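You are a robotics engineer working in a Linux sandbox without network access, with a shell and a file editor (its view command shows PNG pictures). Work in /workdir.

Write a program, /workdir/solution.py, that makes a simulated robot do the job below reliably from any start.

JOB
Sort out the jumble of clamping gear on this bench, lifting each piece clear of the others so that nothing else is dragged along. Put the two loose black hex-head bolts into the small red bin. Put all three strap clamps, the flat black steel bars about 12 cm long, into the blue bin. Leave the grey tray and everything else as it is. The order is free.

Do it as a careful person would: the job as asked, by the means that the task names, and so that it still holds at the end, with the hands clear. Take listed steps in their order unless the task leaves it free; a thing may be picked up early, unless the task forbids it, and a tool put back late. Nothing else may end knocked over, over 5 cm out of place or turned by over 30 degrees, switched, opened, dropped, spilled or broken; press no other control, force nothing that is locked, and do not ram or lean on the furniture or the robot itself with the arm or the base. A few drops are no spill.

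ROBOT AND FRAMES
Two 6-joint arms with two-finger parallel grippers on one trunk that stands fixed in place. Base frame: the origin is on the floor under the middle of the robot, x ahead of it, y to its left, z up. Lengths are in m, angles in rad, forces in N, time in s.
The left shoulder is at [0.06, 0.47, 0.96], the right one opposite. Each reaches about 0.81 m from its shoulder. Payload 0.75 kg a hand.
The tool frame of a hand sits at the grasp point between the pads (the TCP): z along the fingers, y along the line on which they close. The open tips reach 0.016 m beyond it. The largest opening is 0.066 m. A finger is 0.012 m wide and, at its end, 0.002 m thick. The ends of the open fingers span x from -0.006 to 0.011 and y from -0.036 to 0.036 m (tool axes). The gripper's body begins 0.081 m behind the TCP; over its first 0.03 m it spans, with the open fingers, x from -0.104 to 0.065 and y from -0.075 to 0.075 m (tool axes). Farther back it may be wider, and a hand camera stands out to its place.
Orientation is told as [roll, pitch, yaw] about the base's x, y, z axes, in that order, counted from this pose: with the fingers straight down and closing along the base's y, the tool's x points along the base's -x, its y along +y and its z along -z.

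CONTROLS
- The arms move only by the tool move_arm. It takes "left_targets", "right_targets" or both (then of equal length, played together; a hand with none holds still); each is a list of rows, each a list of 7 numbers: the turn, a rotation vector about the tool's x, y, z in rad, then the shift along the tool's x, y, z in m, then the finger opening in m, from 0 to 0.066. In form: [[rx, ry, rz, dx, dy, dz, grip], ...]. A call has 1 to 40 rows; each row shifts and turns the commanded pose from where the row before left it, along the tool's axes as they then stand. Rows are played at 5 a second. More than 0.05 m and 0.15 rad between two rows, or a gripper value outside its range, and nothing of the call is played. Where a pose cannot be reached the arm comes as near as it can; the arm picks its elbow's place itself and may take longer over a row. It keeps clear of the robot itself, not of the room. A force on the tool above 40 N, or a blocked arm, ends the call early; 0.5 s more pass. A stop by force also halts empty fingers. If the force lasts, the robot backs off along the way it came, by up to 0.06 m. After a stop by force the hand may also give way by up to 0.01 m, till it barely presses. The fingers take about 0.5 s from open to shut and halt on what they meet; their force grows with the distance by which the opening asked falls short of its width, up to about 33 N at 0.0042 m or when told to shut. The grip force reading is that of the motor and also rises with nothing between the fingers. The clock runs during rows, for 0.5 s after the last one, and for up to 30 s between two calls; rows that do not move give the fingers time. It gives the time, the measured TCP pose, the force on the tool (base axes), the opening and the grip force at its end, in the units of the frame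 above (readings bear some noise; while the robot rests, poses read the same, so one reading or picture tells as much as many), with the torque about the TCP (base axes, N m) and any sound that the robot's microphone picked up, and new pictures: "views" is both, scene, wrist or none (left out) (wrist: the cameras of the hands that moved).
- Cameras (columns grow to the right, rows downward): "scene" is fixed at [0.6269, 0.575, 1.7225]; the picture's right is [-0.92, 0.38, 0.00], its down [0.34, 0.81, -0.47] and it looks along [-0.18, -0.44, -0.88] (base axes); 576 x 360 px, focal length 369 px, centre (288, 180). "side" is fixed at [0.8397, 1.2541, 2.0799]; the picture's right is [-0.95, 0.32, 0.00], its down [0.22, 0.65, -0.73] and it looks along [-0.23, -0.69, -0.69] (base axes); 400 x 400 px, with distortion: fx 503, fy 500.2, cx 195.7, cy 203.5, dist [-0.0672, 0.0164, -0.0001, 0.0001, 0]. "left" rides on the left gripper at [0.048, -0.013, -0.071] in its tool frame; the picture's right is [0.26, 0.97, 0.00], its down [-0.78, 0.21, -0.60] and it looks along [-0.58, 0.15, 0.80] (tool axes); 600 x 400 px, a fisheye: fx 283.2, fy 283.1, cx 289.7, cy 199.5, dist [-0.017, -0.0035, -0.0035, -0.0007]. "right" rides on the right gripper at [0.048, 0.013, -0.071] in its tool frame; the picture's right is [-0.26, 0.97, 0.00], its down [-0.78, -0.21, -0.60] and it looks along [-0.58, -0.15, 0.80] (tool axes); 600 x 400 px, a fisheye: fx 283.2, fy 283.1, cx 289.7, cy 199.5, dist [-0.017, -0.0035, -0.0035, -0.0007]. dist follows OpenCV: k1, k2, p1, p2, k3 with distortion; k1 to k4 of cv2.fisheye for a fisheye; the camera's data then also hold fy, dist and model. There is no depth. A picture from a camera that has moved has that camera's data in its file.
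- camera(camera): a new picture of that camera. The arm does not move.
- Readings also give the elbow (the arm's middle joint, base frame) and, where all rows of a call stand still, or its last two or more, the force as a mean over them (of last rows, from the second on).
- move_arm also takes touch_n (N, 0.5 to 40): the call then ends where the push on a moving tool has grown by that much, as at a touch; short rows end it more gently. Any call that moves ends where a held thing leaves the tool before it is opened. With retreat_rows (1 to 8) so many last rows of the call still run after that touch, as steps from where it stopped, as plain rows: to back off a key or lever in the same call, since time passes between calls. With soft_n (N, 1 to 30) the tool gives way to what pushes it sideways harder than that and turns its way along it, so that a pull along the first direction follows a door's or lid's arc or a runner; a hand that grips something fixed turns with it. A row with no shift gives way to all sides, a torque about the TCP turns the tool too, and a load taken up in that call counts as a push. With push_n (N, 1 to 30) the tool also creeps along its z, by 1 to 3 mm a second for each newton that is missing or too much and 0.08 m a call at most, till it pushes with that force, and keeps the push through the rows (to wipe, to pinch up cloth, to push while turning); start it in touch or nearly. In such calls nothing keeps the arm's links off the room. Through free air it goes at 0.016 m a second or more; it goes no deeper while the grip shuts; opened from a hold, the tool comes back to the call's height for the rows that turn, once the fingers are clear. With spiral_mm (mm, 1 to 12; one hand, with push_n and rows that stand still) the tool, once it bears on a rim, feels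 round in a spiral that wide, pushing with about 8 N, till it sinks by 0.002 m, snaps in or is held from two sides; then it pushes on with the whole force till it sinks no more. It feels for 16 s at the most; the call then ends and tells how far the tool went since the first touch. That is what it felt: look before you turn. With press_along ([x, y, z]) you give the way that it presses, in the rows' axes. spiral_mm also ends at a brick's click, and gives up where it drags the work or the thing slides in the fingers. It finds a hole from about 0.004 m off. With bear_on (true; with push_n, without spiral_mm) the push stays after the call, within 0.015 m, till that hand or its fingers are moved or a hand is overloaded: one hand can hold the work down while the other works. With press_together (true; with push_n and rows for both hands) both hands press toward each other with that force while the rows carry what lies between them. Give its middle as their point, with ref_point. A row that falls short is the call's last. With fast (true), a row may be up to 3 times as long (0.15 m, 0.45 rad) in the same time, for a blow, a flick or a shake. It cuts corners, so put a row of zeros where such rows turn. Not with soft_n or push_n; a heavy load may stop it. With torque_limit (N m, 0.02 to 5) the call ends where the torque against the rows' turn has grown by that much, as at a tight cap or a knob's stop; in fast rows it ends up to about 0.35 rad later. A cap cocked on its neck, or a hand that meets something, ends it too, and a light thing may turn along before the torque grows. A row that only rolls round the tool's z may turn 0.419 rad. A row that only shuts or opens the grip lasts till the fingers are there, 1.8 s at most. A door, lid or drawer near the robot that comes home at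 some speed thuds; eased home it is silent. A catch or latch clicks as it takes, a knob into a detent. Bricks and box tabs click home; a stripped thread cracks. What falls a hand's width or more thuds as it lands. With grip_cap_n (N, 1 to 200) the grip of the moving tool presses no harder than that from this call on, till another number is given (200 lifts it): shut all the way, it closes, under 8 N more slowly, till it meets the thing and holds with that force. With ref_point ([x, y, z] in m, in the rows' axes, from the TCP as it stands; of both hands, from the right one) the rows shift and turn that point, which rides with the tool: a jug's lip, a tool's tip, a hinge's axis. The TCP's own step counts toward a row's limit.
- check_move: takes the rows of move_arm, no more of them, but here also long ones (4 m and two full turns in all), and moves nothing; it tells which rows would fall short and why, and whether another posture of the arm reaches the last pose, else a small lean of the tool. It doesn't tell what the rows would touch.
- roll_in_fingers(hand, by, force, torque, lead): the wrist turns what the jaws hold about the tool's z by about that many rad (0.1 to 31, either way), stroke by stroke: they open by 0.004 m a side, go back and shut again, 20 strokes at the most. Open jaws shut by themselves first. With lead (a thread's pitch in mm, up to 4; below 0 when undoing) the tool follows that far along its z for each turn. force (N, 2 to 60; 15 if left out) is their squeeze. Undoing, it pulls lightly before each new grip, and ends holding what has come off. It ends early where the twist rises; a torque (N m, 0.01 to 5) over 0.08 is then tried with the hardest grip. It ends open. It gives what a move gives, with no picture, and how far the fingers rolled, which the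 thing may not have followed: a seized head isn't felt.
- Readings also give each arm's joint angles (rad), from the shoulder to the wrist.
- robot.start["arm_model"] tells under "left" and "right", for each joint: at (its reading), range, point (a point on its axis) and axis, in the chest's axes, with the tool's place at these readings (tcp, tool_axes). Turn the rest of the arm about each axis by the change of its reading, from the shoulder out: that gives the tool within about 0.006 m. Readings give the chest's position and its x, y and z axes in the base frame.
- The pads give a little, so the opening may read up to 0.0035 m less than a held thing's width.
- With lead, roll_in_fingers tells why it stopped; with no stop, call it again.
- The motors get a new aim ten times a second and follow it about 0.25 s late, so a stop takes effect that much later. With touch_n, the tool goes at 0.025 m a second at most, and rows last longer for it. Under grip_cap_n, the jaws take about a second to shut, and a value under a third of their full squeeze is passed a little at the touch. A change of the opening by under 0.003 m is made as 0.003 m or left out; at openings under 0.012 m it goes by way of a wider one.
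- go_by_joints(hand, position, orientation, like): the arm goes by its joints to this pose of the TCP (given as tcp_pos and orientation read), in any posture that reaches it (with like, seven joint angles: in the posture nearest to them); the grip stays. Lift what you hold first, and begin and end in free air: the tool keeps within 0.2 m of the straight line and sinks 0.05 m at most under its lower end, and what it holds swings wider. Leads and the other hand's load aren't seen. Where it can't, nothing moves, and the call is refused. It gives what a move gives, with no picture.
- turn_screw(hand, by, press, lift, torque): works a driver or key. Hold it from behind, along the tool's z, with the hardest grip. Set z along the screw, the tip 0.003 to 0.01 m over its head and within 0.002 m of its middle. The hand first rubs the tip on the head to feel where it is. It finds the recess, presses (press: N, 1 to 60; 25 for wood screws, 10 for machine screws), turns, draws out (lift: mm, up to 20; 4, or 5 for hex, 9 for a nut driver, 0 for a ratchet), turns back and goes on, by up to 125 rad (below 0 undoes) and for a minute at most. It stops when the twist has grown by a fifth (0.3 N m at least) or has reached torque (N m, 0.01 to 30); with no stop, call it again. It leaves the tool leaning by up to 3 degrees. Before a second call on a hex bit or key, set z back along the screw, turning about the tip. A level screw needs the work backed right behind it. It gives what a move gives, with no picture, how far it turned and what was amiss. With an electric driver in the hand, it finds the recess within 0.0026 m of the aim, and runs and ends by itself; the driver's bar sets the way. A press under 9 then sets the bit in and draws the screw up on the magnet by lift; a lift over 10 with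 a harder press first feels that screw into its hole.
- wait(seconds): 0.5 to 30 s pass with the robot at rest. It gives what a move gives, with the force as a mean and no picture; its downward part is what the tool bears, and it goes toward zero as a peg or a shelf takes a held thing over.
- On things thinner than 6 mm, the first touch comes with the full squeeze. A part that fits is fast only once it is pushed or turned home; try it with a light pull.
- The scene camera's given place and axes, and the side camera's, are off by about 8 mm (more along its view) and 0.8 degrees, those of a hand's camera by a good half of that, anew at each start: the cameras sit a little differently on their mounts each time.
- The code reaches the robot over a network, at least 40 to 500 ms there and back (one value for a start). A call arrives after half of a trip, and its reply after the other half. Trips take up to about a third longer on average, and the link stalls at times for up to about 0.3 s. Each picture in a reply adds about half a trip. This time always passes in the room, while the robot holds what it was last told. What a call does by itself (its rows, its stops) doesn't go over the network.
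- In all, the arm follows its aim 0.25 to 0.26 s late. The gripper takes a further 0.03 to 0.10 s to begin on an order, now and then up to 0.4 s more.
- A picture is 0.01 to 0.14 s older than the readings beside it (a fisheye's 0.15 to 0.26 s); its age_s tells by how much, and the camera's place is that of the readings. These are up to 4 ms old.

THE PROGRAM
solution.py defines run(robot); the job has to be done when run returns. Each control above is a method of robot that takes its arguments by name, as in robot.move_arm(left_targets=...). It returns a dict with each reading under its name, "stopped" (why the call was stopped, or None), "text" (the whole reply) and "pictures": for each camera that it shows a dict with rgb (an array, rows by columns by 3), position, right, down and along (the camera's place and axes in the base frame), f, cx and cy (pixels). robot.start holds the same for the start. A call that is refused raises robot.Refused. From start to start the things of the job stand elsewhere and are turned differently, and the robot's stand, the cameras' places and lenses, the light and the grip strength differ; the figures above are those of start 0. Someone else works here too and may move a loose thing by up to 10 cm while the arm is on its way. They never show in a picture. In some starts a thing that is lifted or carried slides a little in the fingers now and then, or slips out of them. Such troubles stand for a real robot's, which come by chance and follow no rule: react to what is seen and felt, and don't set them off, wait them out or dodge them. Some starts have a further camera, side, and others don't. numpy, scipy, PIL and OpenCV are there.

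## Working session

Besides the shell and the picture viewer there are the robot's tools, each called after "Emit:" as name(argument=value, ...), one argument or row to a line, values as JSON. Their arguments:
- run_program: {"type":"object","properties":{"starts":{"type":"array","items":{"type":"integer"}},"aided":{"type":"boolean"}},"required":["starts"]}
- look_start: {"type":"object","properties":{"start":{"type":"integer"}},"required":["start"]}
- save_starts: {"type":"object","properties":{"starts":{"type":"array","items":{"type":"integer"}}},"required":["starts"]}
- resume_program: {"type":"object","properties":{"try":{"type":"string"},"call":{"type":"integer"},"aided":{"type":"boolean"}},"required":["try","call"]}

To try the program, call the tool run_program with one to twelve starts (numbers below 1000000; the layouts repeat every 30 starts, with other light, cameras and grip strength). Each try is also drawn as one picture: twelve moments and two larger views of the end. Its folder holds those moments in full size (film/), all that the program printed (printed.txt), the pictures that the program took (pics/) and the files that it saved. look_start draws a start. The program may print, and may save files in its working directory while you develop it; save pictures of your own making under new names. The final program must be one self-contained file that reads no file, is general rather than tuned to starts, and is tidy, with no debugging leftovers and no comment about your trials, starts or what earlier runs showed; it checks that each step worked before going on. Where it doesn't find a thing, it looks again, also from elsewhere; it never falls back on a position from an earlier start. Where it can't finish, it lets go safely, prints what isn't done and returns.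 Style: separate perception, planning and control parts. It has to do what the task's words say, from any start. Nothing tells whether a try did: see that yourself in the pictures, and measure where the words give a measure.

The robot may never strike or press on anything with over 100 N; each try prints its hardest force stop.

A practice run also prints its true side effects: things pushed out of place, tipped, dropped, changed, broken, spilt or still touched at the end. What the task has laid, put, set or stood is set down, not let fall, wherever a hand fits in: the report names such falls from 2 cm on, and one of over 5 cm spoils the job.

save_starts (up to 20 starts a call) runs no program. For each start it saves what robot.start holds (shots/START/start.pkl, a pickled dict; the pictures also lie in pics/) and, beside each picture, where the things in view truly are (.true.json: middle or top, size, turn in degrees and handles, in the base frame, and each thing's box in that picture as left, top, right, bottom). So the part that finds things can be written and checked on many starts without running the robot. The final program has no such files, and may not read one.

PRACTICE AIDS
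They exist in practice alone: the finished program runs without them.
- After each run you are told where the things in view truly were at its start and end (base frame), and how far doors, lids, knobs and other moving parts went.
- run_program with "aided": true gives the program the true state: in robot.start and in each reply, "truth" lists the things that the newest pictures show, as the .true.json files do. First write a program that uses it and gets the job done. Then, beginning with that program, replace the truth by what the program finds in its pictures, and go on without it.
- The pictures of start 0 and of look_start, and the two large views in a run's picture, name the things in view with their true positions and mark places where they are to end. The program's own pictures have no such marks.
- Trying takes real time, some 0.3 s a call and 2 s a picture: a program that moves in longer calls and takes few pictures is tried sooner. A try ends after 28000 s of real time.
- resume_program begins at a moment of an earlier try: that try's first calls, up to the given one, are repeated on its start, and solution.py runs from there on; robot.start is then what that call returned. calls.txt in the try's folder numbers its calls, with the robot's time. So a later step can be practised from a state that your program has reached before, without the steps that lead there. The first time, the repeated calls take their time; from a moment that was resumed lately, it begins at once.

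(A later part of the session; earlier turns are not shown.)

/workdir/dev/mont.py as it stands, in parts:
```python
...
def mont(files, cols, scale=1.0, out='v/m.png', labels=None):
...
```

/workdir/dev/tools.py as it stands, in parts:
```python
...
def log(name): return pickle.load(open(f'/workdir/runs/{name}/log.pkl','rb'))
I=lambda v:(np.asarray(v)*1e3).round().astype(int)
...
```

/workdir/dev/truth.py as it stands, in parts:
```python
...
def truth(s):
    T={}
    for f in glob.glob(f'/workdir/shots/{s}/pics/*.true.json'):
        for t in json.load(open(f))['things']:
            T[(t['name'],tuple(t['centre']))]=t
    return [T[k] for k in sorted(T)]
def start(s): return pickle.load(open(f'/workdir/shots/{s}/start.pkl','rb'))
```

```bash
cd /workdir && cat src/70_control.py src/80_job.py dev/aid1.py dev/truthmodels.py dev/tools.py dev/t6.py dev/t7.py dev/build.sh
```

```text
# --------------------------------------------------------------------------------------
# Control
# --------------------------------------------------------------------------------------

BRISK, GENTLE = 0.03, 0.007  # the tool's way in one row
JOINT_PACE = np.array([0.045, 0.035, 0.06, 0.1, 0.1, 0.12])
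JOINT_STIFFNESS = np.array([np.inf, 265.0, 227.0, 78.0, 37.0, 10.0])
JOINT_FRICTION = np.array([0.0025, 0.01, 0.008, 0.004, 0.005, 0.004])  # as the lag that it causes
FOLLOW_RATE = 0.6  # the share of the way to its aim that a joint covers in one row
CLAMP_WEIGHT = 6.4
MOST_ROWS = 40


class Stopped(Exception):
    """The robot ended a move early."""


class Hand:
    """Moves one soft arm along paths of joint angles, aiming ahead by what it will lag."""

    def __init__(self, robot, side):
        self.robot, self.side = robot, side
        self.arm, self.motors = ArmModel(robot.start, side), ArmModel(robot.start, side)
        self.opening, self.load = FULL_OPENING, None
        self.take_readings(robot.start)
        self.aim_at_reading()

    @property
    def pose(self):
        return nudged(self.reading, self.arm.offset)

    def take_readings(self, reply):
        axes = Rotation.from_euler("xyz", reply[self.side + "_orientation"]).as_matrix()
        self.reading = make_pose(reply[self.side + "_tcp_pos"], axes @ FINGERS_DOWN)
        self.joints = self.motors.joints(self.reading)
        self.width = reply[self.side + "_gripper_width"]

    def aim_at_reading(self):
        self.aim, self.heading, self.bias = self.joints, np.zeros(6), np.zeros(6)

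    def picture(self):
        return self.robot.camera(camera=self.side)["pictures"][self.side]

    def lag(self, joints):
        """How far the joints come to rest from their aim, by the way in which each last moved."""
        poses = self.motors.tool_pose(joints + np.vstack([np.zeros(6), 1e-3 * np.eye(6)]))
        falling, rising = -JOINT_FRICTION, JOINT_FRICTION.copy()
        palm = carry(poses[0], -0.1 * UP[None])[0]
        rising[UPPER] = 0.06 * np.linalg.norm((palm - self.motors.shoulder)[:2])
        lag = (falling * (1 + self.heading) + rising * (1 - self.heading)) / 2 + self.bias
        if self.load and self.load.shape.heavy:
            levers = (poses[1:, 2, 3] - poses[0, 2, 3]) / 1e-3
            lag -= 0.6 * CLAMP_WEIGHT * levers / JOINT_STIFFNESS
        return lag

    def paced(self, path, pace):
        """The postures to pass, one a row."""
        path = dense([self.joints, *path])
        ways = np.linalg.norm(np.diff(self.motors.tool_pose(path)[:, :3, 3], axis=0), axis=1)
        spans = np.maximum((np.abs(np.diff(path, axis=0)) / JOINT_PACE).max(1), ways / pace)
        times = np.r_[0, np.cumsum(spans)]
        ticks = np.linspace(0, times[-1], int(times[-1]) + 2)
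        return self.arm.stepped(np.stack([np.interp(ticks, times, angles) for angles in path.T], 1))

    def follow(self, path, pace=BRISK, may_touch=False):
        """Moves along the path and tells by how much the tool misses its end."""
        postures, trailing, rows = self.paced(path, pace), self.joints, []
        for before, joints in zip(postures, [*postures[1:], postures[-1]]):
            motion, step = FOLLOW_RATE * (joints - trailing), np.abs(joints - before)
            trailing = trailing + motion
            self.heading = np.clip(self.heading + motion / 8e-4, -1, 1)
            for resting, moving in ((UPPER, ELBOW), (ELBOW, UPPER)):
                if joints[ELBOW] < STRETCHED + 0.1 and step[resting] < 0.03 * step[moving] > 3e-4:
                    self.heading[resting], trailing[resting] = 0.3 * self.heading[moving], joints[resting]
            rows += self.rows_to(joints - self.lag(joints))
        self.play(rows)
        if not may_touch:
            gain = 0.5 * min(self.joints[ELBOW] / STRETCHED, 1) ** 2
            self.bias = np.clip(self.bias + gain * np.clip(self.joints - postures[-1], -0.02, 0.02), -0.05, 0.05)
        return self.reading[:3, 3] - self.motors.tool_pose(postures[-1])[:3, 3]

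    def rows_to(self, aim):
        shift, angle = gap_between(*self.motors.tool_pose(np.array([self.aim, aim])))
        count = int(max(shift / 0.04, angle / 0.14)) + 1
        poses, self.aim = self.motors.tool_pose(np.linspace(self.aim, aim, count + 1)), aim
        return [np.r_[turn_vector(step[:3, :3]), step[:3, 3]] for step in inverse(poses[:-1]) @ poses[1:]]

    def grip(self, opening):
        self.opening = min(opening, FULL_OPENING)
        self.play(np.zeros((3, 6)))

    def play(self, rows):
        for first in range(0, len(rows), MOST_ROWS):
            targets = [[*map(float, row), float(self.opening)] for row in rows[first:first + MOST_ROWS]]
            reply = self.robot.move_arm(**{self.side + "_targets": targets})
            self.take_readings(reply)
            if reply["stopped"] or "out of reach" in reply["text"]:
                self.aim_at_reading()
                raise Stopped(reply["stopped"] or "out of reach")
# --------------------------------------------------------------------------------------
# The job
# --------------------------------------------------------------------------------------

class Worker:
    """One arm with its camera, and the steps that it can take."""

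    def __init__(self, robot, side, scene):
        self.hand, self.scene = Hand(robot, side), scene
        self.arm = self.hand.arm
        picture = robot.start["pictures"][side]
        self.camera = HandCamera(side, picture, self.hand.reading, self.hand.width)
        self.look(picture=picture)

    def look(self, watched=(), picture=None):
        hand = self.hand
        self.arm.offset = self.scene.see_from_hand(
            self.camera, picture or hand.picture(), hand.reading, hand.width, hand.load, watched)

    def travel(self, joints):
        cost, route = plan_route(self.arm, self.hand.joints, joints, self.hand.opening, self.scene.obstacles())
        if cost < HOPELESS:
            self.hand.follow(route)
        return cost < HOPELESS

    def view(self, spots, earlier):
        route = plan_look(self.arm, self.hand.joints, self.camera, spots, self.scene.obstacles(), earlier)
        if route is not None:
            self.hand.opening = FULL_OPENING
            self.hand.follow(route)
            earlier.append((self.hand.pose @ self.camera.mount)[:3, 3])
        return route is not None

    def park(self):
        outward = -0.15 * np.sign(self.arm.shoulder[1])
        self.travel(self.arm.with_wrist(outward, *DRAWN_IN - (0.0, 0.25), FINGERS_DOWN))

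    def rise(self, heights, pose=None, may_touch=False):
        """Moves through heights above a pose, or above where the hand is."""
        hand = self.hand
        least = least_upper_for(hand.load.shape, hand.joints) if hand.load else -np.inf
        path = plumb_path(self.arm, hand.pose if pose is None else pose, heights, least)
        return hand.follow(path, GENTLE, may_touch)

    def take(self, piece, grasp):
        hand, arm, planned_for = self.hand, self.arm, piece.pose
        tips = lowest(piece.pose @ grasp.pose, hand_points(grasp.opening))
        hover = carry(piece.pose, piece.shape.corners)[:, 2].max() + 0.015 - tips
        hand.opening = FULL_OPENING
        if not self.travel(plumb_path(arm, piece.pose @ grasp.pose, [CARRY_HEIGHTS[0] - tips])[0]):
            return False
        self.look([piece])
        hand.opening = grasp.opening
        self.rise([hover], piece.pose @ grasp.pose)
        self.look([piece])
        miss = self.rise(np.linspace(hover - 0.008, 0, 3), piece.pose @ grasp.pose, may_touch=True)
        self.look()
        hand.grip(0.0)
        assert abs(hand.width - grasp.width) < .003
        hand.load = grasp.load
        self.scene.things.remove(piece)
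        return True

    def set_down(self, piece, pose):
        hand = self.hand
        for height in np.arange(0.003, -0.03, -0.004):
            if self.rise([height], pose, may_touch=True)[2] > 0.0045:
                break
        self.rise([0.0], may_touch=True)
        pose = hand.pose @ hand.load.pose
        self.scene.add(piece, make_pose([*pose[:2, 3], piece.pose[2, 3]], about(2, np.arctan2(pose[1, 0], pose[0, 0]))), level_spread(0.003, 0.05))
        hand.grip(hand.width + RELEASE_PLAY)
        hand.load = None

    def ease_out(self, piece, grasp):
        pose = shifted(self.hand.pose, grasp.ease_out * unit(self.hand.pose[:3, 1] * (1, 1, 0)))
        self.rise([0.008])
        self.look()
        self.rise([0.008], pose)
        self.look()
        self.set_down(piece, pose)
        self.rise(np.linspace(0.01, 0.04, 3))

    def deliver(self, piece, target, to_follow):
        hand, arm = self.hand, self.arm
        self.rise(np.linspace(0.01, 0.05, 5))
        for _ in range(7):
            self.look([target])
            assert hand.width > .01
            plan = plan_carry(arm, hand.joints, hand.load, hand.width, target, self.scene.obstacles(), to_follow)
            if plan is None:
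                return False
            _, route, way = plan
            if np.less(gap_between(hand.pose, arm.tool_pose(way[0])), (0.015, 0.15)).all():
                break
            poses = arm.tool_pose(route)
            outside = (np.abs(carry(inverse(target.pose) @ poses @ hand.load.pose, piece.shape.corners)[..., :2])
                       - target.shape.half).max(-1).min(-1)
            gate = np.argmax(outside < 0.025)
            hand.follow(route[:gate] if gap_between(poses[0], poses[gate])[0] > 0.07 else route)
        hand.follow(way[1:-1], GENTLE)
        self.set_down(piece, arm.tool_pose(way[-1]))
        hand.follow(way[-2::-1], 2 * GENTLE)
        hand.grip(FULL_OPENING)
        self.look([piece])
        return True
import pickle,time
LOG=[]; OUT=open('out.txt','w')
def P(*a): print(*a,file=OUT,flush=True)
I=lambda v:(np.asarray(v)*1e3).round().astype(int)
_f=Hand.follow
def follow(s,path,pace=BRISK,may_touch=False):
    q0=s.joints
    try: m=_f(s,path,pace,may_touch)
    except Stopped as e: P('STOP',e,s.joints.round(2)); raise
    P(' ',s.side[0],'t%.0f'%s.t,'dq',I(path[-1]-q0),'e',I(s.joints-path[-1]),'b',I(s.bias),'mm',I(m),'F',s.F,'w',s.width); return m
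Hand.follow=follow
_t=Hand.take_readings
CTRL=[]
_r=Hand.rows_to
def rt(s,aim): CTRL.append((s.side,'aim',aim,s.heading.copy())); return _r(s,aim)
Hand.rows_to=rt
def tr(s,r): _t(s,r); CTRL.append((s.side,'read',s.joints,bool(s.load and s.load.shape.heavy))); s.F=round(np.linalg.norm(r[s.side+'_contact_force'])); s.t=r['t']
Hand.take_readings=tr
def pic(s):
    s.reply=r=s.robot.camera(camera=s.side); return r['pictures'][s.side]
Hand.picture=pic
_l=Worker.look
def look(s,watched=(),picture=None):
    _l(s,watched,picture); v=s.scene.view; h=s.hand; r=getattr(h,'reply',h.robot.start)
    sup=[(t.name[:5],len(x),round(float(x.mean()),2)) for t in s.scene.things for x in [outline_of(v,t,s.scene.things).match(1.5).hits()] if len(x)>10]
    P('look',len(LOG),I(h.pose[:3,3]),I(s.arm.offset),' '.join('%s:%d:%.2f'%x for x in sup))
    if h.load:
        t=min((t for t in r['truth'] if 'strap' in t['name'] or 'bolt' in t['name']),key=lambda t:np.linalg.norm(t['centre']-h.pose[:3,3])); P('   held',I(t['centre']),t['yaw'],t['tilt'],t['foot_top_z'],'mine',I((h.pose@h.load.pose)[:3,3]),I(lowest(h.pose@h.load.pose,h.load.shape.corners)))
    LOG.append(dict(pic=r['pictures'][h.side],truth=r['truth'],pose=h.pose,mount=s.camera.mount,width=h.width,reading=h.reading,side=h.side,load=h.load and (h.load.name,h.load.pose),things=[(t.name,t.pose) for t in s.scene.things]))
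Worker.look=look
def run(robot):
    try: run2(robot)
    except Exception as e: import traceback; P(traceback.format_exc())
    finally: pickle.dump(LOG,open('log.pkl','wb')); pickle.dump(CTRL,open('ctrl.pkl','wb'))
def run2(robot):
    scene=Scene(); T=true_things(robot.start['truth'])
    for t in T: scene.add(t,t.pose,level_spread(.001,.005))
    L,R=(Worker(robot,s,scene) for s in ('left','right'))
    R.park()
    for w,shape,bs in ((L,CLAMP,BLUE_BIN),(R,BOLT,RED_BIN)):
        tray=scene.all(TRAY)[0]; w.view(carry(tray.pose,box(np.linspace(-.11,.11,6),np.linspace(-.07,.07,4),[.02])),[]); w.look()
        target=scene.all(bs)[0]
        Ps=sorted(scene.all(shape),key=lambda t:-np.linalg.norm(t.pose[:3,3]-w.arm.shoulder))
        for k,p in enumerate(Ps):
            n=len(Ps)-1-k
            for j in range(2):
                g=plan_grasp(w.arm,w.hand.joints,p,target,scene.obstacles(p),n)
                P('PIECE',p.name,I(p.pose[:3,3]),g and ('%.1f'%g.cost,I([g.opening,g.depth,g.ease_out]),I(carry(g.pose,GRIP_POINT[None])[0]),(p.pose@g.pose)[2,:2].round(2)))
                assert w.take(p,g)
                if g.ease_out and j==0: w.ease_out(p,g)
                else: break
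            assert w.deliver(p,target,n)
        w.park()
def true_pose(t):
    n=t['name']; c=np.array(t['centre']); R=turn([0,0,np.radians(t.get('yaw',0))])
    if 'tray' in n: return TRAY,make_pose([*c[:2],BENCH_TOP],R)
    if n=='reject bin': return RED_BIN,make_pose([*c[:2],BENCH_TOP],R@turn([0,0,np.pi/2]))
    if n=='parts bin': return BLUE_BIN,make_pose([*c[:2],BENCH_TOP],R@turn([0,0,np.pi/2]))
    if 'strap' in n: return CLAMP,make_pose(c+R@[.0025,0,-.0025],R@turn([0,0,np.pi]))
    if 'bolt' in n: return BOLT,make_pose(c+R@[-.007,0,-.0003],R@turn([0,.08,0]))
    return None,None
def true_things(T):
    out=[]
    for t in T:
        sh,p=true_pose(t)
        if sh is not None: out.append(Thing(t['name'],sh,p))
        if sh is TRAY:
            c=p[:3,3]; out.append(Thing('bench',BENCH,make_pose(c+[.175,0,0])))
            out.append(Thing('beam',BEAM,make_pose(c+[.385,.39,0],turn([0,0,np.arctan2(-.487,-.276)]))))
    return out
import sys; sys.path.insert(0,'/workdir/dev')
from mont import *; from truth import *; from sol import *
def true_pose(t):
    n=t['name']; c=np.array(t['centre']); R=turn([0,0,np.radians(t.get('yaw',0))])
    if 'tray' in n: return TRAY,make_pose([*c[:2],BENCH_TOP],R)
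    if n=='reject bin': return RED_BIN,make_pose([*c[:2],BENCH_TOP],R@turn([0,0,np.pi/2]))
    if n=='parts bin': return BLUE_BIN,make_pose([*c[:2],BENCH_TOP],R@turn([0,0,np.pi/2]))
    if 'strap' in n: return CLAMP,make_pose(c+R@[.0025,0,-.0025],R@turn([0,0,np.pi]))
    if 'bolt' in n: return BOLT,make_pose(c+R@[-.007,0,-.0003],R@turn([0,.08,0]))
    return None,None
def true_things(T):
    out=[]
    for t in T:
        sh,p=true_pose(t)
        if sh is not None: out.append(Thing(t['name'],sh,p))
        if sh is TRAY:
            c=p[:3,3]; out.append(Thing('bench',BENCH,make_pose(c+[.175,0,0])))
            out.append(Thing('beam',BEAM,make_pose(c+[.385,.39,0],turn([0,0,np.arctan2(-.487,-.276)]))))
    return out
def draw(view,things,k=1.5,blockers=None):
    im=cv2.resize(view.rgb[...,::-1],None,fx=k,fy=k,interpolation=cv2.INTER_CUBIC)
    cs,_=cv2.findContours(view.clear.astype(np.uint8),cv2.RETR_LIST,cv2.CHAIN_APPROX_SIMPLE)
    cv2.polylines(im,[((c+.5)*k).astype(np.int32) for c in cs],True,(255,255,0),1)
    for t in things:
        o=outline_of(view,t,blockers or things).match(1.5)
        for p,h in zip(o.pixels,o.hits()): cv2.circle(im,tuple(((p+.5)*k-.5).round().astype(int)),1,(0,255,0) if h>.5 else (255,0,255),-1)
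    return im
def read_pose(r,side): return make_pose(r[side+'_tcp_pos'],Rotation.from_euler('xyz',r[side+'_orientation']).as_matrix()@FINGERS_DOWN)
SH={'report tray':TRAY,'reject bin':RED_BIN,'parts bin':BLUE_BIN,'strap clamp':CLAMP,'long hex bolt':BOLT,'bench':BENCH,'beam':BEAM,'tray':TRAY,'red bin':RED_BIN,'blue bin':BLUE_BIN,'bolt':BOLT}
def logview(e):
    v=View(e['pic']); v.pose=e['pose']@e['mount']; m=inverse(e['mount'])
    v.clear=v.lens_area&~v.cover(finger_shape(e['width']).solids,m,4)
    if e['load']: v.clear&=~v.cover(SH[e['load'][0]].solids,m@e['load'][1],6)
    return v,[Thing(n,SH[n],p) for n,p in e['things']]
def log(name): return pickle.load(open(f'/workdir/runs/{name}/log.pkl','rb'))
I=lambda v:(np.asarray(v)*1e3).round().astype(int)
np.set_printoptions(linewidth=200,suppress=True,precision=3)
def regview(s,c):
    pose,m=pickle.load(open('/workdir/dev/reg.pkl','rb'))[s,c]; v=View(start(s)['pictures'][c]); v.pose=pose
    if v.fisheye: v.clear=v.lens_area&~v.cover(finger_shape(.0659).solids,inverse(m),4)
    return v
from tools import *
import time
cams=sys.argv[1].split(','); shape=globals()[sys.argv[2]]; step=float(sys.argv[3])
for s in map(int,sys.argv[4:] or range(30)):
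    V=[regview(s,c) for c in cams]; A=true_things(truth(s)); t=[t for t in A if t.shape is shape][0]; B=[t for t in A if t.shape is BEAM][0]
    if shape is not BEAM:
        for v in V: v.clear=v.clear&~v.cover(BEAM.solids[:1],inverse(v.pose)@B.pose,2)
    t0=time.time()
    c=make_pose([.72,.3,BENCH_TOP]) if shape is BEAM else make_pose([.5,0,BENCH_TOP])
    P=resting_poses(shape,spots_around(c,(.3,.3) if shape is BEAM else (.3,.55),step),BENCH_TOP,step)
    S=Search(V,shape,c[:3,3]); R=[]
    for p in S.best(P,step,5):
        for v in V: p,o=fit_pose(v,shape,p,level_spread(.005,.03),reaches=(2,1.5))
        h=np.concatenate([Outline(v,shape,p).match(1.5).hits() for v in V]); tw=twist_between(t.pose,p)
        R.append((round(h.sum()/(len(h)+10),2),round(S.colour_scores(p[None])[0],2),int(1e3*np.linalg.norm(tw[:3])),round((np.degrees(tw[5])+90)%180-90)))
    R.sort(key=lambda r:-r[0]*(.4+r[1])); wrong=[r for r in R if r[2]>25 or abs(r[3])>15]
    print(s,*R[0],'| wrong',*(wrong[0] if wrong else ''),'%.1fs'%(time.time()-t0),'BAD'*(R[0] in wrong))
from tools import *
import time
name=sys.argv[1]; L=log(name); ims=[]
for i in map(int,sys.argv[2:] or range(len(L))):
    v,T=logview(L[i]); C=[t for t in T if t.shape in(TRAY,BLUE_BIN,RED_BIN)]; box_=min(C,key=lambda t:np.linalg.norm(t.pose[:3,3]-L[i]['pose'][:3,3]))
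    F=[]; known=C[:]; line=f'{i} {box_.name[:4]} z{L[i]["pose"][2,3]:.2f}'
    for shape,step in((CLAMP,.007),(BOLT,.006)):
        t0=time.time(); tr=[t for t in T if t.shape is shape and lies_in(t,box_)]
        P=resting_poses(shape,spots_around(box_.pose,box_.shape.half+.02,step),BENCH_TOP+.003,step)
        S=Search([v],shape,box_.pose[:3,3]); R=[]
        for p in S.best(P,step,10):
            oth=[(t.shape,t.pose) for t in known]
            p,o=fit_pose(v,shape,p,level_spread(.003,.06),oth,reaches=(4,2.5,1.5))
            h=o.hits(); pen=min(t.shape.distance(carry(inverse(t.pose)@p,np.vstack([shape.points,shape.core])),.01).min() for t in known)
            err=min([np.abs(carry(p,shape.core)-carry(t.pose,shape.core)).max() for t in tr],default=1); near=min([np.linalg.norm(p[:3,3]-t.pose[:3,3]) for t in tr],default=1)
            R.append((o.support(),S.edge_scores(p[None],.001)[0],S.colour_scores(p[None])[0],len(h),err,near,pen,p))
        R.sort(key=lambda r:-r[0]*(.4+r[2])); f=lambda r:'%d/%d/%d(%d)'%(100*r[0],100*r[1],100*r[2],r[3])
        line+=' || %d: '%len(tr)+' '.join(f(r) for r in R if r[4]<.006)+' ~ '+' '.join([f(r) for r in R if r[4]>=.006 and r[5]<.03 ][:1])+' x '+' '.join([f(r) for r in R if r[5]>=.03 and r[6]>-.001][:1])
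        known+=tr
        F+=[Thing('f',shape,r[7]) for r in R if r[4]>=.006 and r[6]>-.001 and r[0]>.55][:1]
    print(line,'%.1f'%(time.time()-t0))
    if F: ims.append(draw(v,F,1.3,C))
mont(ims[:9],3,.7,'/workdir/v/%s.png'%name)
#!/bin/bash
# build.sh OUT [extra files]
cd /workdir; out=$1; shift
python3 - "$out" "$@" <<'P'
import sys,glob
parts=[open(f).read().strip('\n') for f in sorted(glob.glob('src/*.py'))+sys.argv[2:]]
open(sys.argv[1],'w').write('\n\n\n'.join(parts)+'\n')
P
```

```bash
cd /workdir && cat dev/mont.py dev/truth.py dev/reg.py && ls runs runs/009_start30 && export OMP_NUM_THREADS=1 && dev/build.sh dev/sol.py && cd dev && python3 -c "
from tools import *
ims=[]
for s in (0,5,17,27):
    P=start(s)['pictures']
    ims+= [P['scene']['rgb'][...,::-1]]
mont(ims,2,1.4,'/workdir/v/a.png')
"
```

```text
import cv2, numpy as np, sys
def mont(files, cols, scale=1.0, out='v/m.png', labels=None):
    ims=[]
    for i,f in enumerate(files):
        im=cv2.imread(f) if isinstance(f,str) else f
        im=cv2.resize(im,None,fx=scale,fy=scale,interpolation=cv2.INTER_CUBIC if scale>1 else cv2.INTER_AREA)
        if labels: cv2.putText(im,str(labels[i]),(5,20),0,0.6,(0,255,255),2)
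        ims.append(im)
    h=max(i.shape[0] for i in ims); w=max(i.shape[1] for i in ims)
    rows=(len(ims)+cols-1)//cols
    M=np.zeros((rows*h,cols*w,3),np.uint8)
    for k,i in enumerate(ims):
        M[k//cols*h:k//cols*h+i.shape[0],k%cols*w:k%cols*w+i.shape[1]]=i
    cv2.imwrite(out,M)
import json,glob,pickle
def truth(s):
    T={}
    for f in glob.glob(f'/workdir/shots/{s}/pics/*.true.json'):
        for t in json.load(open(f))['things']:
            T[(t['name'],tuple(t['centre']))]=t
    return [T[k] for k in sorted(T)]
def start(s): return pickle.load(open(f'/workdir/shots/{s}/start.pkl','rb'))
from tools import *
# registers every start picture against the true tray/bins/bench; saves camera poses
out={}
for s in range(30):
  d=start(s)
  for c in d['pictures']:
    A=true_things(truth(s)); T=[t for t in A if t.shape in(TRAY,RED_BIN,BLUE_BIN,BENCH)]; E=Estimate()
    for t in T: E.place(t,t.pose,level_spread(.0005,.004))
    v=View(d['pictures'][c]); cam=Thing(c); m=np.eye(4)
    if v.fisheye:
        rp=read_pose(d,c); m,_=find_mount(v,inverse(rp)@v.given_pose,.0659); E.place(cam,rp,spread_of(.006,.05)); v=View(d['pictures'][c]); v.clear=v.lens_area&~v.cover(finger_shape(.0659).solids,inverse(m),4)
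    else: E.place(cam,v.pose,spread_of(.008,.014))
    v.pose=cam.pose@m
    g=E.aim(v,cam,m,[outline_of(v,t,A) for t in T]); E.absorb(v,cam,m,g,T,A); out[s,c]=(v.pose,m)
pickle.dump(out,open('reg.pkl','wb'))
runs:
003_start0
004_start0
005_start0
006_start0
007_start18
007_start38
007_start48
007_start8
008_start0
009_start27
009_start30
009_start8

runs/009_start30:
calls.txt
ctrl.pkl
film
film.png
log.pkl
out.txt
pics
printed.txt
solution.py
```

View /workdir/v/a.png

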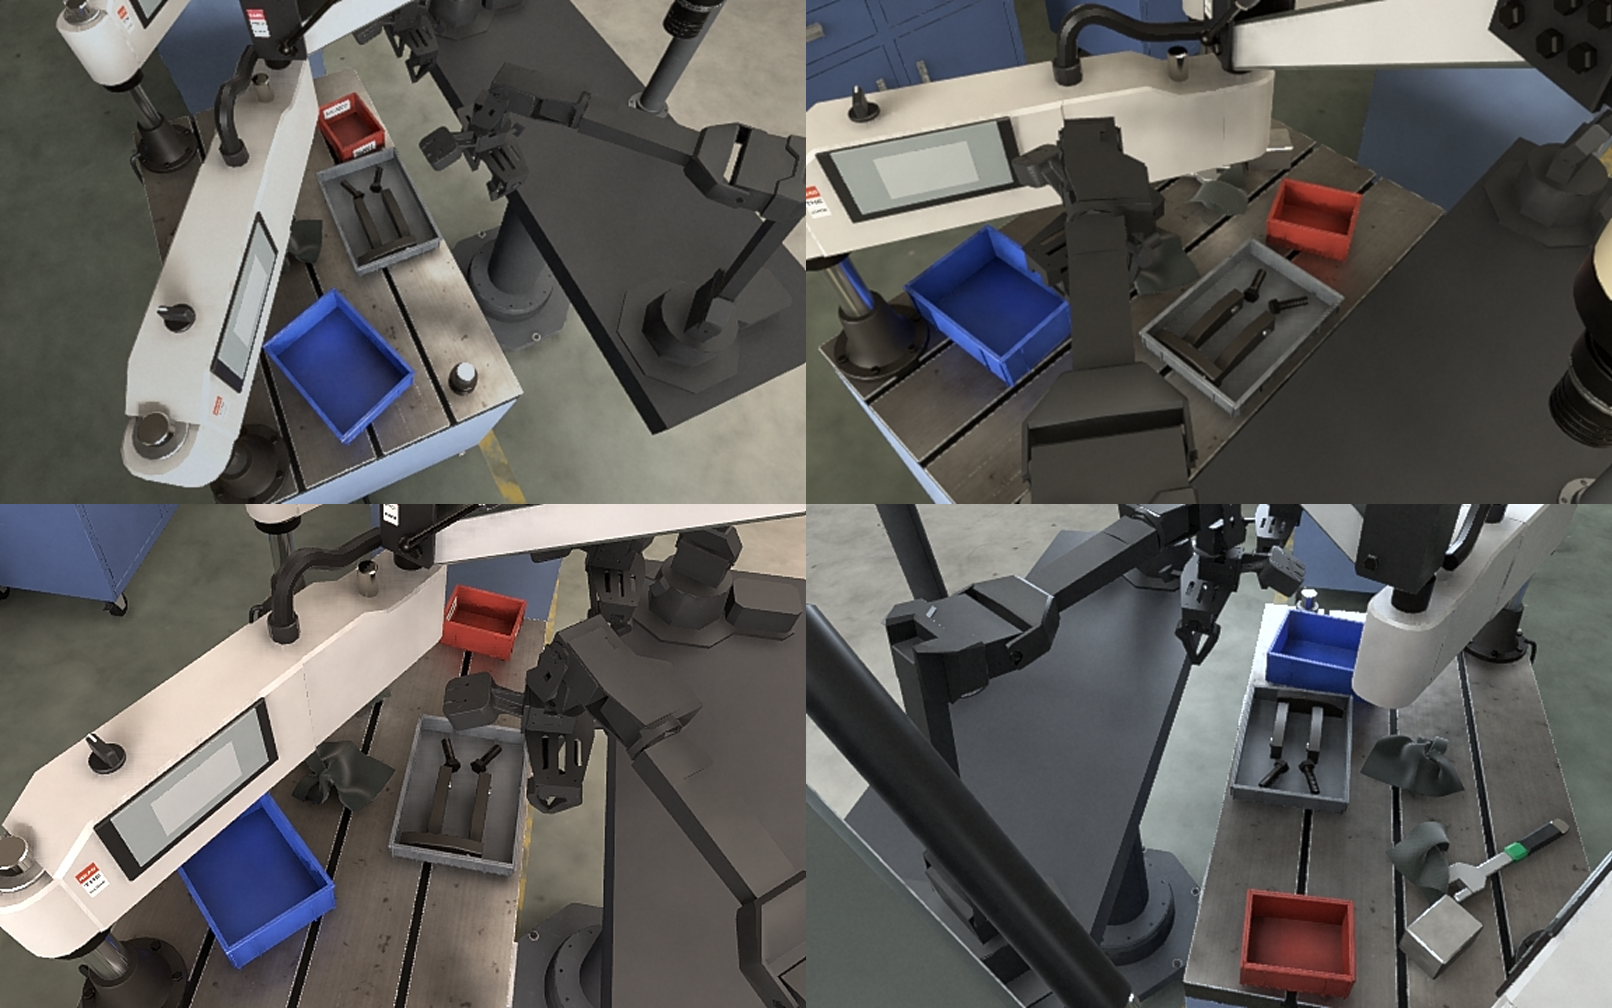

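```bash
cd /workdir/dev && export OMP_NUM_THREADS=1 && grep look ../runs/009_start27/out.txt | cut -c1-170 && python3 -c "
from tools import *
L=log('009_start27'); print(len(L))
"
```

```text
look 0 [ 327  147 1034] [  1   7   0  26  13 -45] long :54:0.88 strap:80:0.74 parts:178:0.80 strap:86:0.84 strap:22:0.84 repor:89:0.92 bench:172:0.74
look 1 [ 267 -114 1071] [-1 -4  2 17 56  1] long :64:0.80 rejec:60:0.74 long :59:0.83 strap:39:0.70 parts:118:0.80 strap:79:0.72 strap:32:0.76 repor:152:0.83 bench:205:0.
look 2 [352  28 947] [  3   8  -2  39   2 -38] long :57:0.86 rejec:79:0.74 long :54:0.92 strap:55:0.74 parts:87:0.85 strap:88:0.85 strap:86:0.75 repor:118:0.92 bench:135:
look 3 [435  26 874] [  1   6  -1  33  15 -50] long :38:0.86 long :19:0.81 strap:82:0.65 parts:79:0.87 strap:75:0.74 strap:60:0.69 repor:92:0.90 bench:13:0.22
look 4 [438  29 847] [  1   6  -2  32  13 -50] long :18:0.90 strap:57:0.68 parts:18:0.88 strap:51:0.76 strap:56:0.72 repor:66:0.90
look 5 [437  26 810] [  0   6  -2  31  14 -50] strap:51:0.69 strap:47:0.58 strap:46:0.65 repor:48:0.89
look 6 [436  27 855] [  0   6  -1  31  16 -50] long :14:0.90 parts:24:0.91 strap:54:0.75 repor:61:0.85
look 7 [455  55 939] [  1   6  -2  31  17 -48] strap:14:0.76 parts:40:0.62 strap:67:0.78 repor:75:0.88 bench:32:0.48
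look 8 [485 227 895] [  1   4   3  -2  25 -46] strap:26:0.92 parts:91:0.87 repor:29:0.89 bench:27:0.58
look 9 [488 226 893] [  1   4   2  -5  25 -43] strap:39:0.91 parts:66:0.87 repor:22:0.93 bench:31:0.56
look 10 [489 226 893] [  0   5   3  -4  27 -44] strap:34:0.92 parts:105:0.87 repor:12:0.92 bench:54:0.62 strap:60:0.86
look 11 [377  29 873] [  2   6  -2  36  15 -46] strap:60:0.72 parts:62:0.85 strap:56:0.71 repor:85:0.84 bench:14:0.40 strap:38:0.73
look 12 [375  29 848] [  1   6  -2  33  15 -47] strap:41:0.72 parts:18:0.77 strap:52:0.74 repor:63:0.88
look 13 [375  27 810] [  1   6  -1  31  15 -47] strap:36:0.77 strap:46:0.74 repor:41:0.90
look 14 [375  27 857] [  1   7  -1  33  14 -49] parts:30:0.65 repor:48:0.85
look 15 [406  69 934] [  1   6   0  30  18 -49] parts:44:0.68 repor:67:0.76 bench:28:0.28 strap:15:0.76
look 16 [412 199 901] [  2   4   3   3  31 -43] strap:25:0.79 parts:98:0.91 repor:51:0.83 bench:23:0.64 strap:18:0.82
look 17 [414 200 900] [  2   5   3   2  34 -41] strap:20:0.82 parts:177:0.72 repor:54:0.81 bench:31:0.73 strap:96:0.76 strap:60:0.65
look 18 [418  99 870] [  5   8   0  57  25 -22] long :50:0.88 strap:60:0.77 parts:43:0.61 repor:148:0.82 bench:38:0.75 strap:44:0.74 strap:19:0.70
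look 19 [415  96 846] [  5   8  -1  56  20 -23] long :53:0.86 strap:60:0.77 parts:18:0.55 repor:125:0.84 bench:28:0.80 strap:17:0.83 strap:17:0.59
look 20 [417  95 827] [  5   9  -1  57  20 -22] long :52:0.84 strap:57:0.77 parts:15:0.48 repor:109:0.84 bench:14:0.75
look 21 [418  96 832] [  5   9  -1  57  20 -22] long :52:0.85 parts:18:0.57 repor:98:0.84 bench:11:0.76 strap:12:0.58
look 22 [418  77 834] [  5   9  -1  57  17 -22] long :54:0.87 parts:17:0.73 repor:107:0.86 bench:20:0.86
look 23 [416  75 875] [  2   7  -1  46  27 -35] rejec:19:0.68 long :55:0.90 parts:18:0.68 repor:157:0.84 bench:19:0.92 strap:18:0.76 strap:16:0.57 strap:54:0.82
look 24 [420  77 849] [  2   7  -1  46  29 -35] rejec:11:0.40 long :54:0.88 parts:17:0.65 repor:129:0.82 bench:11:0.93 strap:13:0.58 strap:53:0.84
look 25 [421  76 813] [  2   8  -1  48  29 -34] long :53:0.86 repor:84:0.78 strap:49:0.88
look 26 [420  75 862] [  2   7   0  44  32 -35] long :21:0.86 long :55:0.89 parts:33:0.69 repor:88:0.83 strap:21:0.72 strap:19:0.56
look 27 [496 258 902] [  0   4   2  16  29 -37] parts:54:0.88 bench:44:0.68 strap:38:0.70 strap:51:0.74
look 28 [460 269 900] [  0   3   3  13  33 -36] parts:68:0.86 repor:15:0.18 bench:23:0.54 strap:19:0.87 strap:64:0.60
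look 29 [467 267 909] [  0   4   3   9  32 -34] parts:135:0.89 repor:16:0.33 bench:62:0.70 strap:90:0.43 strap:59:0.67 strap:60:0.72
look 30 [368 -68 943] [  0  -5   1  21  47 -23] long :64:0.78 rejec:14:0.68 long :53:0.75 parts:75:0.70 repor:138:0.85 bench:190:0.70 beam:17:0.26
look 31 [434 -76 873] [ -1  -6  -2  19  57 -22] long :19:0.91 long :63:0.80 repor:173:0.86 bench:67:0.78
look 32 [434 -73 839] [ -1  -7  -2  18  55 -24] long :21:0.88 long :60:0.81 repor:90:0.85 bench:62:0.72
look 33 [435 -73 804] [ -1  -7  -2  16  55 -26] long :20:0.78 long :59:0.83 repor:42:0.83 bench:48:0.59
look 34 [434 -74 850] [ -1  -7  -3  19  55 -28] long :35:0.81 repor:88:0.87 bench:67:0.75
look 35 [ 404 -292  924] [  0  -1   3  51  41 -24] long :60:0.81 rejec:106:0.91 repor:101:0.78 bench:56:0.67
look 36 [ 463 -380  881] [  4   0   5  49  15 -29] rejec:114:0.93 bench:50:0.76
look 37 [ 459 -383  881] [  4   0   4  53  14 -30] rejec:181:0.92 bench:33:0.84 long :64:0.64
look 38 [377 -85 880] [  0  -5   1  32  48 -24] long :63:0.72 parts:91:0.77 repor:125:0.80 bench:130:0.69 strap:28:0.40
look 39 [380 -81 840] [  0  -5   1  30  47 -28] long :63:0.69 parts:55:0.76 repor:110:0.80 bench:86:0.63
look 40 [377 -81 805] [  1  -5   1  27  45 -31] long :67:0.74 repor:100:0.83 bench:39:0.63
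look 41 [375 -82 851] [  0  -4   1  27  47 -29] parts:22:0.63 repor:89:0.82 bench:83:0.68
look 42 [ 379 -271  915] [ -2  -3   1  46  41 -29] rejec:130:0.80 repor:53:0.77 bench:147:0.60 long :51:0.65
look 43 [ 420 -369  884] [ -1  -2   0  54  31 -32] rejec:121:0.84 bench:117:0.53 long :38:0.58
look 44 [ 417 -372  884] [ -1  -2   0  54  29 -31] rejec:145:0.88 parts:40:0.95 repor:121:0.79 bench:171:0.65 long :53:0.61 long :63:0.72
45
```

```bash
cd /workdir/dev && export OMP_NUM_THREADS=1 && python3 -c "
from tools import *
L=log('009_start27'); fr=[2,3,6,8,17,27,29,37,44]
mont([L[i]['pic']['rgb'][...,::-1] for i in fr],3,.9,'/workdir/v/a.png',fr)
"
```

```text
(no output)
```

View /workdir/v/a.png

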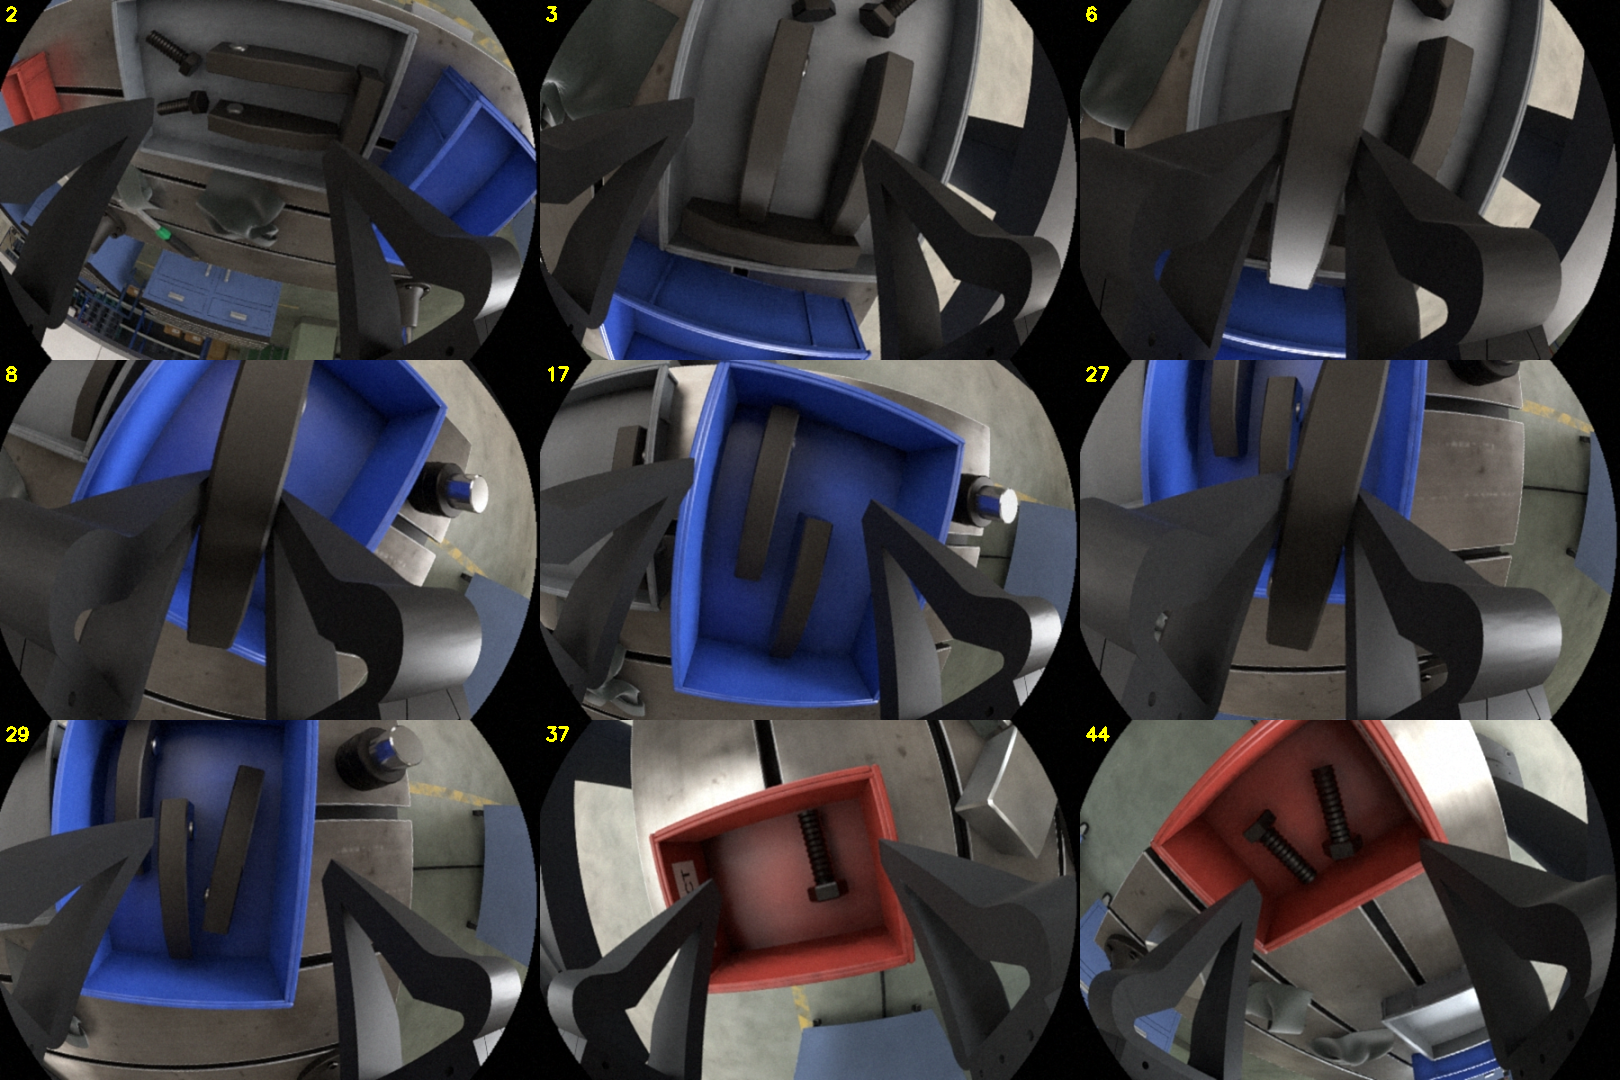

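Emit:
save_starts(
  starts=[30,31,32,33,34,35,36,37,38,39,40,41,42,43,44,45,46,47,48,49],
)

```text
shots/30: start.pkl, pics/000_scene.true.json, pics/000_right.true.json, pics/000_left.true.json, pics/000_side.true.json
shots/31: start.pkl, pics/000_scene.true.json, pics/000_right.true.json, pics/000_left.true.json, pics/000_side.true.json
shots/32: start.pkl, pics/000_scene.true.json, pics/000_right.true.json, pics/000_left.true.json, pics/000_side.true.json
shots/33: start.pkl, pics/000_scene.true.json, pics/000_right.true.json, pics/000_left.true.json, pics/000_side.true.json
shots/34: start.pkl, pics/000_scene.true.json, pics/000_right.true.json, pics/000_left.true.json, pics/000_side.true.json
shots/35: start.pkl, pics/000_scene.true.json, pics/000_right.true.json, pics/000_left.true.json, pics/000_side.true.json
shots/36: start.pkl, pics/000_scene.true.json, pics/000_right.true.json, pics/000_left.true.json, pics/000_side.true.json
shots/37: start.pkl, pics/000_scene.true.json, pics/000_right.true.json, pics/000_left.true.json, pics/000_side.true.json
shots/38: start.pkl, pics/000_scene.true.json, pics/000_right.true.json, pics/000_left.true.json, pics/000_side.true.json
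shots/39: start.pkl, pics/000_scene.true.json, pics/000_right.true.json, pics/000_left.true.json, pics/000_side.true.json
shots/40: start.pkl, pics/000_scene.true.json, pics/000_right.true.json, pics/000_left.true.json, pics/000_side.true.json
shots/41: start.pkl, pics/000_scene.true.json, pics/000_right.true.json, pics/000_left.true.json, pics/000_side.true.json
shots/42: start.pkl, pics/000_scene.true.json, pics/000_right.true.json, pics/000_left.true.json, pics/000_side.true.json
shots/43: start.pkl, pics/000_scene.true.json, pics/000_right.true.json, pics/000_left.true.json, pics/000_side.true.json
shots/44: start.pkl, pics/000_scene.true.json, pics/000_right.true.json, pics/000_left.true.json, pics/000_side.true.json
shots/45: start.pkl, pics/000_scene.true.json, pics/000_right.true.json, pics/000_left.true.json, pics/000_side.true.json
shots/46: start.pkl, pics/000_scene.true.json, pics/000_right.true.json, pics/000_left.true.json, pics/000_side.true.json
shots/47: start.pkl, pics/000_scene.true.json, pics/000_right.true.json, pics/000_left.true.json, pics/000_side.true.json
shots/48: start.pkl, pics/000_scene.true.json, pics/000_right.true.json, pics/000_left.true.json, pics/000_side.true.json
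shots/49: start.pkl, pics/000_scene.true.json, pics/000_right.true.json, pics/000_left.true.json, pics/000_side.true.json
```

Emit:
save_starts(
  starts=[50,51,52,53,54,55,56,57,58,59,60,61,62,63,64,65,66,67,68,69],
)

```text
shots/50: start.pkl, pics/000_scene.true.json, pics/000_right.true.json, pics/000_left.true.json, pics/000_side.true.json
shots/51: start.pkl, pics/000_scene.true.json, pics/000_right.true.json, pics/000_left.true.json, pics/000_side.true.json
shots/52: start.pkl, pics/000_scene.true.json, pics/000_right.true.json, pics/000_left.true.json, pics/000_side.true.json
shots/53: start.pkl, pics/000_scene.true.json, pics/000_right.true.json, pics/000_left.true.json, pics/000_side.true.json
shots/54: start.pkl, pics/000_scene.true.json, pics/000_right.true.json, pics/000_left.true.json, pics/000_side.true.json
shots/55: start.pkl, pics/000_scene.true.json, pics/000_right.true.json, pics/000_left.true.json, pics/000_side.true.json
shots/56: start.pkl, pics/000_scene.true.json, pics/000_right.true.json, pics/000_left.true.json, pics/000_side.true.json
shots/57: start.pkl, pics/000_scene.true.json, pics/000_right.true.json, pics/000_left.true.json, pics/000_side.true.json
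shots/58: start.pkl, pics/000_scene.true.json, pics/000_right.true.json, pics/000_left.true.json, pics/000_side.true.json
shots/59: start.pkl, pics/000_scene.true.json, pics/000_right.true.json, pics/000_left.true.json, pics/000_side.true.json
shots/60: start.pkl, pics/000_scene.true.json, pics/000_right.true.json, pics/000_left.true.json, pics/000_side.true.json
shots/61: start.pkl, pics/000_scene.true.json, pics/000_right.true.json, pics/000_left.true.json, pics/000_side.true.json
shots/62: start.pkl, pics/000_scene.true.json, pics/000_right.true.json, pics/000_left.true.json, pics/000_side.true.json
shots/63: start.pkl, pics/000_scene.true.json, pics/000_right.true.json, pics/000_left.true.json, pics/000_side.true.json
shots/64: start.pkl, pics/000_scene.true.json, pics/000_right.true.json, pics/000_left.true.json, pics/000_side.true.json
shots/65: start.pkl, pics/000_scene.true.json, pics/000_right.true.json, pics/000_left.true.json, pics/000_side.true.json
shots/66: start.pkl, pics/000_scene.true.json, pics/000_right.true.json, pics/000_left.true.json, pics/000_side.true.json
shots/67: start.pkl, pics/000_scene.true.json, pics/000_right.true.json, pics/000_left.true.json, pics/000_side.true.json
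shots/68: start.pkl, pics/000_scene.true.json, pics/000_right.true.json, pics/000_left.true.json, pics/000_side.true.json
shots/69: start.pkl, pics/000_scene.true.json, pics/000_right.true.json, pics/000_left.true.json, pics/000_side.true.json
```

```bash
cd /workdir/dev && export OMP_NUM_THREADS=1 && python3 -c "
from tools import *
for s in (0,30,60,5,35,65,9,39,69):
    d=start(s); print(s,np.array(d['pictures']['scene']['position']),np.array(d['pictures']['side']['position']),d['pictures']['scene']['f'],d['left_tcp_pos'],d['right_tcp_pos'],[ (t['name'][:3],*I(t['centre'][:2]).tolist()) for t in truth(s) if 'bin' in t['name'] or 'tray' in t['name']])
"
```

```text
0 [0.627 0.575 1.722] [0.84  1.254 2.08 ] 369.2 [0.3179, 0.1571, 1.0343] [0.3256, -0.1381, 1.0339] [('par', 640, 284), ('rej', 435, -230), ('rep', 455, -10)]
30 [0.339 0.836 1.448] [1.106 0.941 1.623] 464.3 [0.32, 0.1533, 1.0349] [0.2653, -0.1166, 1.0985] [('par', 640, 284), ('rej', 435, -230), ('rep', 455, -10)]
60 [0.78  0.532 1.701] [1.039 0.921 2.288] 316.8 [0.3223, 0.1478, 1.0342] [0.3354, -0.1077, 1.0337] [('par', 640, 284), ('rej', 435, -230), ('rep', 455, -10)]
5 [-0.066  0.533  1.658] [ 0.549 -0.761  1.659] 494.5 [0.3239, 0.2656, 1.0692] [0.2994, -0.4705, 1.0376] [('par', 598, 275), ('rej', 348, -196), ('rep', 305, 40)]
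35 [-0.065  0.41   1.748] [-0.927  1.322  2.192] 494.5 [0.373, 0.2692, 1.0682] [0.2993, -0.4707, 1.0376] [('par', 598, 275), ('rej', 348, -196), ('rep', 305, 40)]
65 [ 1.208 -0.275  1.471] [0.217 1.108 1.641] 494.5 [0.2824, 0.2147, 1.1373] [0.2995, -0.4704, 1.0375] [('par', 598, 275), ('rej', 348, -196)]
9 [0.712 0.525 1.804] [0.988 1.084 2.26 ] 350.6 [0.4, 0.2499, 1.0344] [0.1879, -0.4702, 0.913] [('par', 617, 336), ('rej', 406, -198), ('rep', 455, 40)]
39 [0.896 0.658 1.605] [0.729 1.354 2.069] 356.4 [0.3271, 0.2606, 1.1018] [0.1878, -0.4703, 0.913] [('par', 617, 336), ('rej', 406, -198), ('rep', 455, 40)]
69 [0.702 0.721 1.642] [0.938 1.404 1.922] 318.8 [0.3531, 0.2244, 1.0346] [0.1878, -0.4702, 0.9128] [('par', 617, 336), ('rej', 406, -198), ('rep', 455, 40)]
```

```bash
cd /workdir/dev && export OMP_NUM_THREADS=1 && python3 -c "
from tools import *
for s in range(30,70):
    line=''
    for c in ('scene','side','left','right'):
        N=[t['name'] for t in json.load(open(f'/workdir/shots/{s}/pics/000_{c}.true.json'))['things']]
        line+=' '+''.join(k if n in N else '.' for k,n in (('T','report tray'),('B','parts bin'),('R','reject bin')))
    print(s,line,end=' | ' if s%3!=2 else '\n')
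P=start(65)['pictures']; Q=start(35)['pictures']
mont([p[c]['rgb'][...,::-1] for p in (P,Q) for c in ('scene','side','left','right')],4,.7,'/workdir/v/a.png')
"
cat > truth.py <<'E'
import json,glob,pickle
def truth(s):
    T={}
    for f in glob.glob(f'/workdir/shots/{s%30}/pics/*.true.json'):
        for t in json.load(open(f))['things']:
            T[(t['name'],tuple(t['centre']))]=t
    return [T[k] for k in sorted(T)]
def start(s): return pickle.load(open(f'/workdir/shots/{s}/start.pkl','rb'))
E
```

```text
30  TBR TBR TBR TBR | 31  TBR TBR TBR TBR | 32  TBR TBR TBR TBR
33  TBR TBR TBR TBR | 34  TBR TBR TBR TBR | 35  TBR TBR TBR TBR
36  TBR TBR TBR TBR | 37  TBR TBR TBR TBR | 38  TBR TBR TBR TBR
39  TBR TBR TBR TBR | 40  TBR TBR TBR TBR | 41  TBR TBR TBR TBR
42  TBR TBR TBR TBR | 43  TBR TBR TBR TBR | 44  TBR TBR TBR TBR
45  TBR TBR TBR TBR | 46  TBR TBR TBR TBR | 47  TBR TBR TBR TBR
48  TBR TBR TBR TBR | 49  TBR TBR TBR TBR | 50  TBR TBR TBR TBR
51  TBR TBR TBR TBR | 52  TBR TBR TBR TBR | 53  TBR TBR TBR TBR
54  TBR TBR TBR TBR | 55  TBR TBR TBR TBR | 56  TBR TBR TBR TBR
57  TBR TBR TBR TBR | 58  TBR TBR TBR TBR | 59  TBR TBR TBR TBR
60  TBR TBR TBR TBR | 61  TBR TBR TBR TBR | 62  TBR TBR TBR TBR
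63  TBR TBR TBR TBR | 64  TBR TBR TBR TBR | 65  .BR .BR .BR .BR
66  TBR TBR TBR TBR | 67  TBR TBR TBR TBR | 68  TBR TBR TBR TBR
69  TBR TBR TBR TBR | 
```

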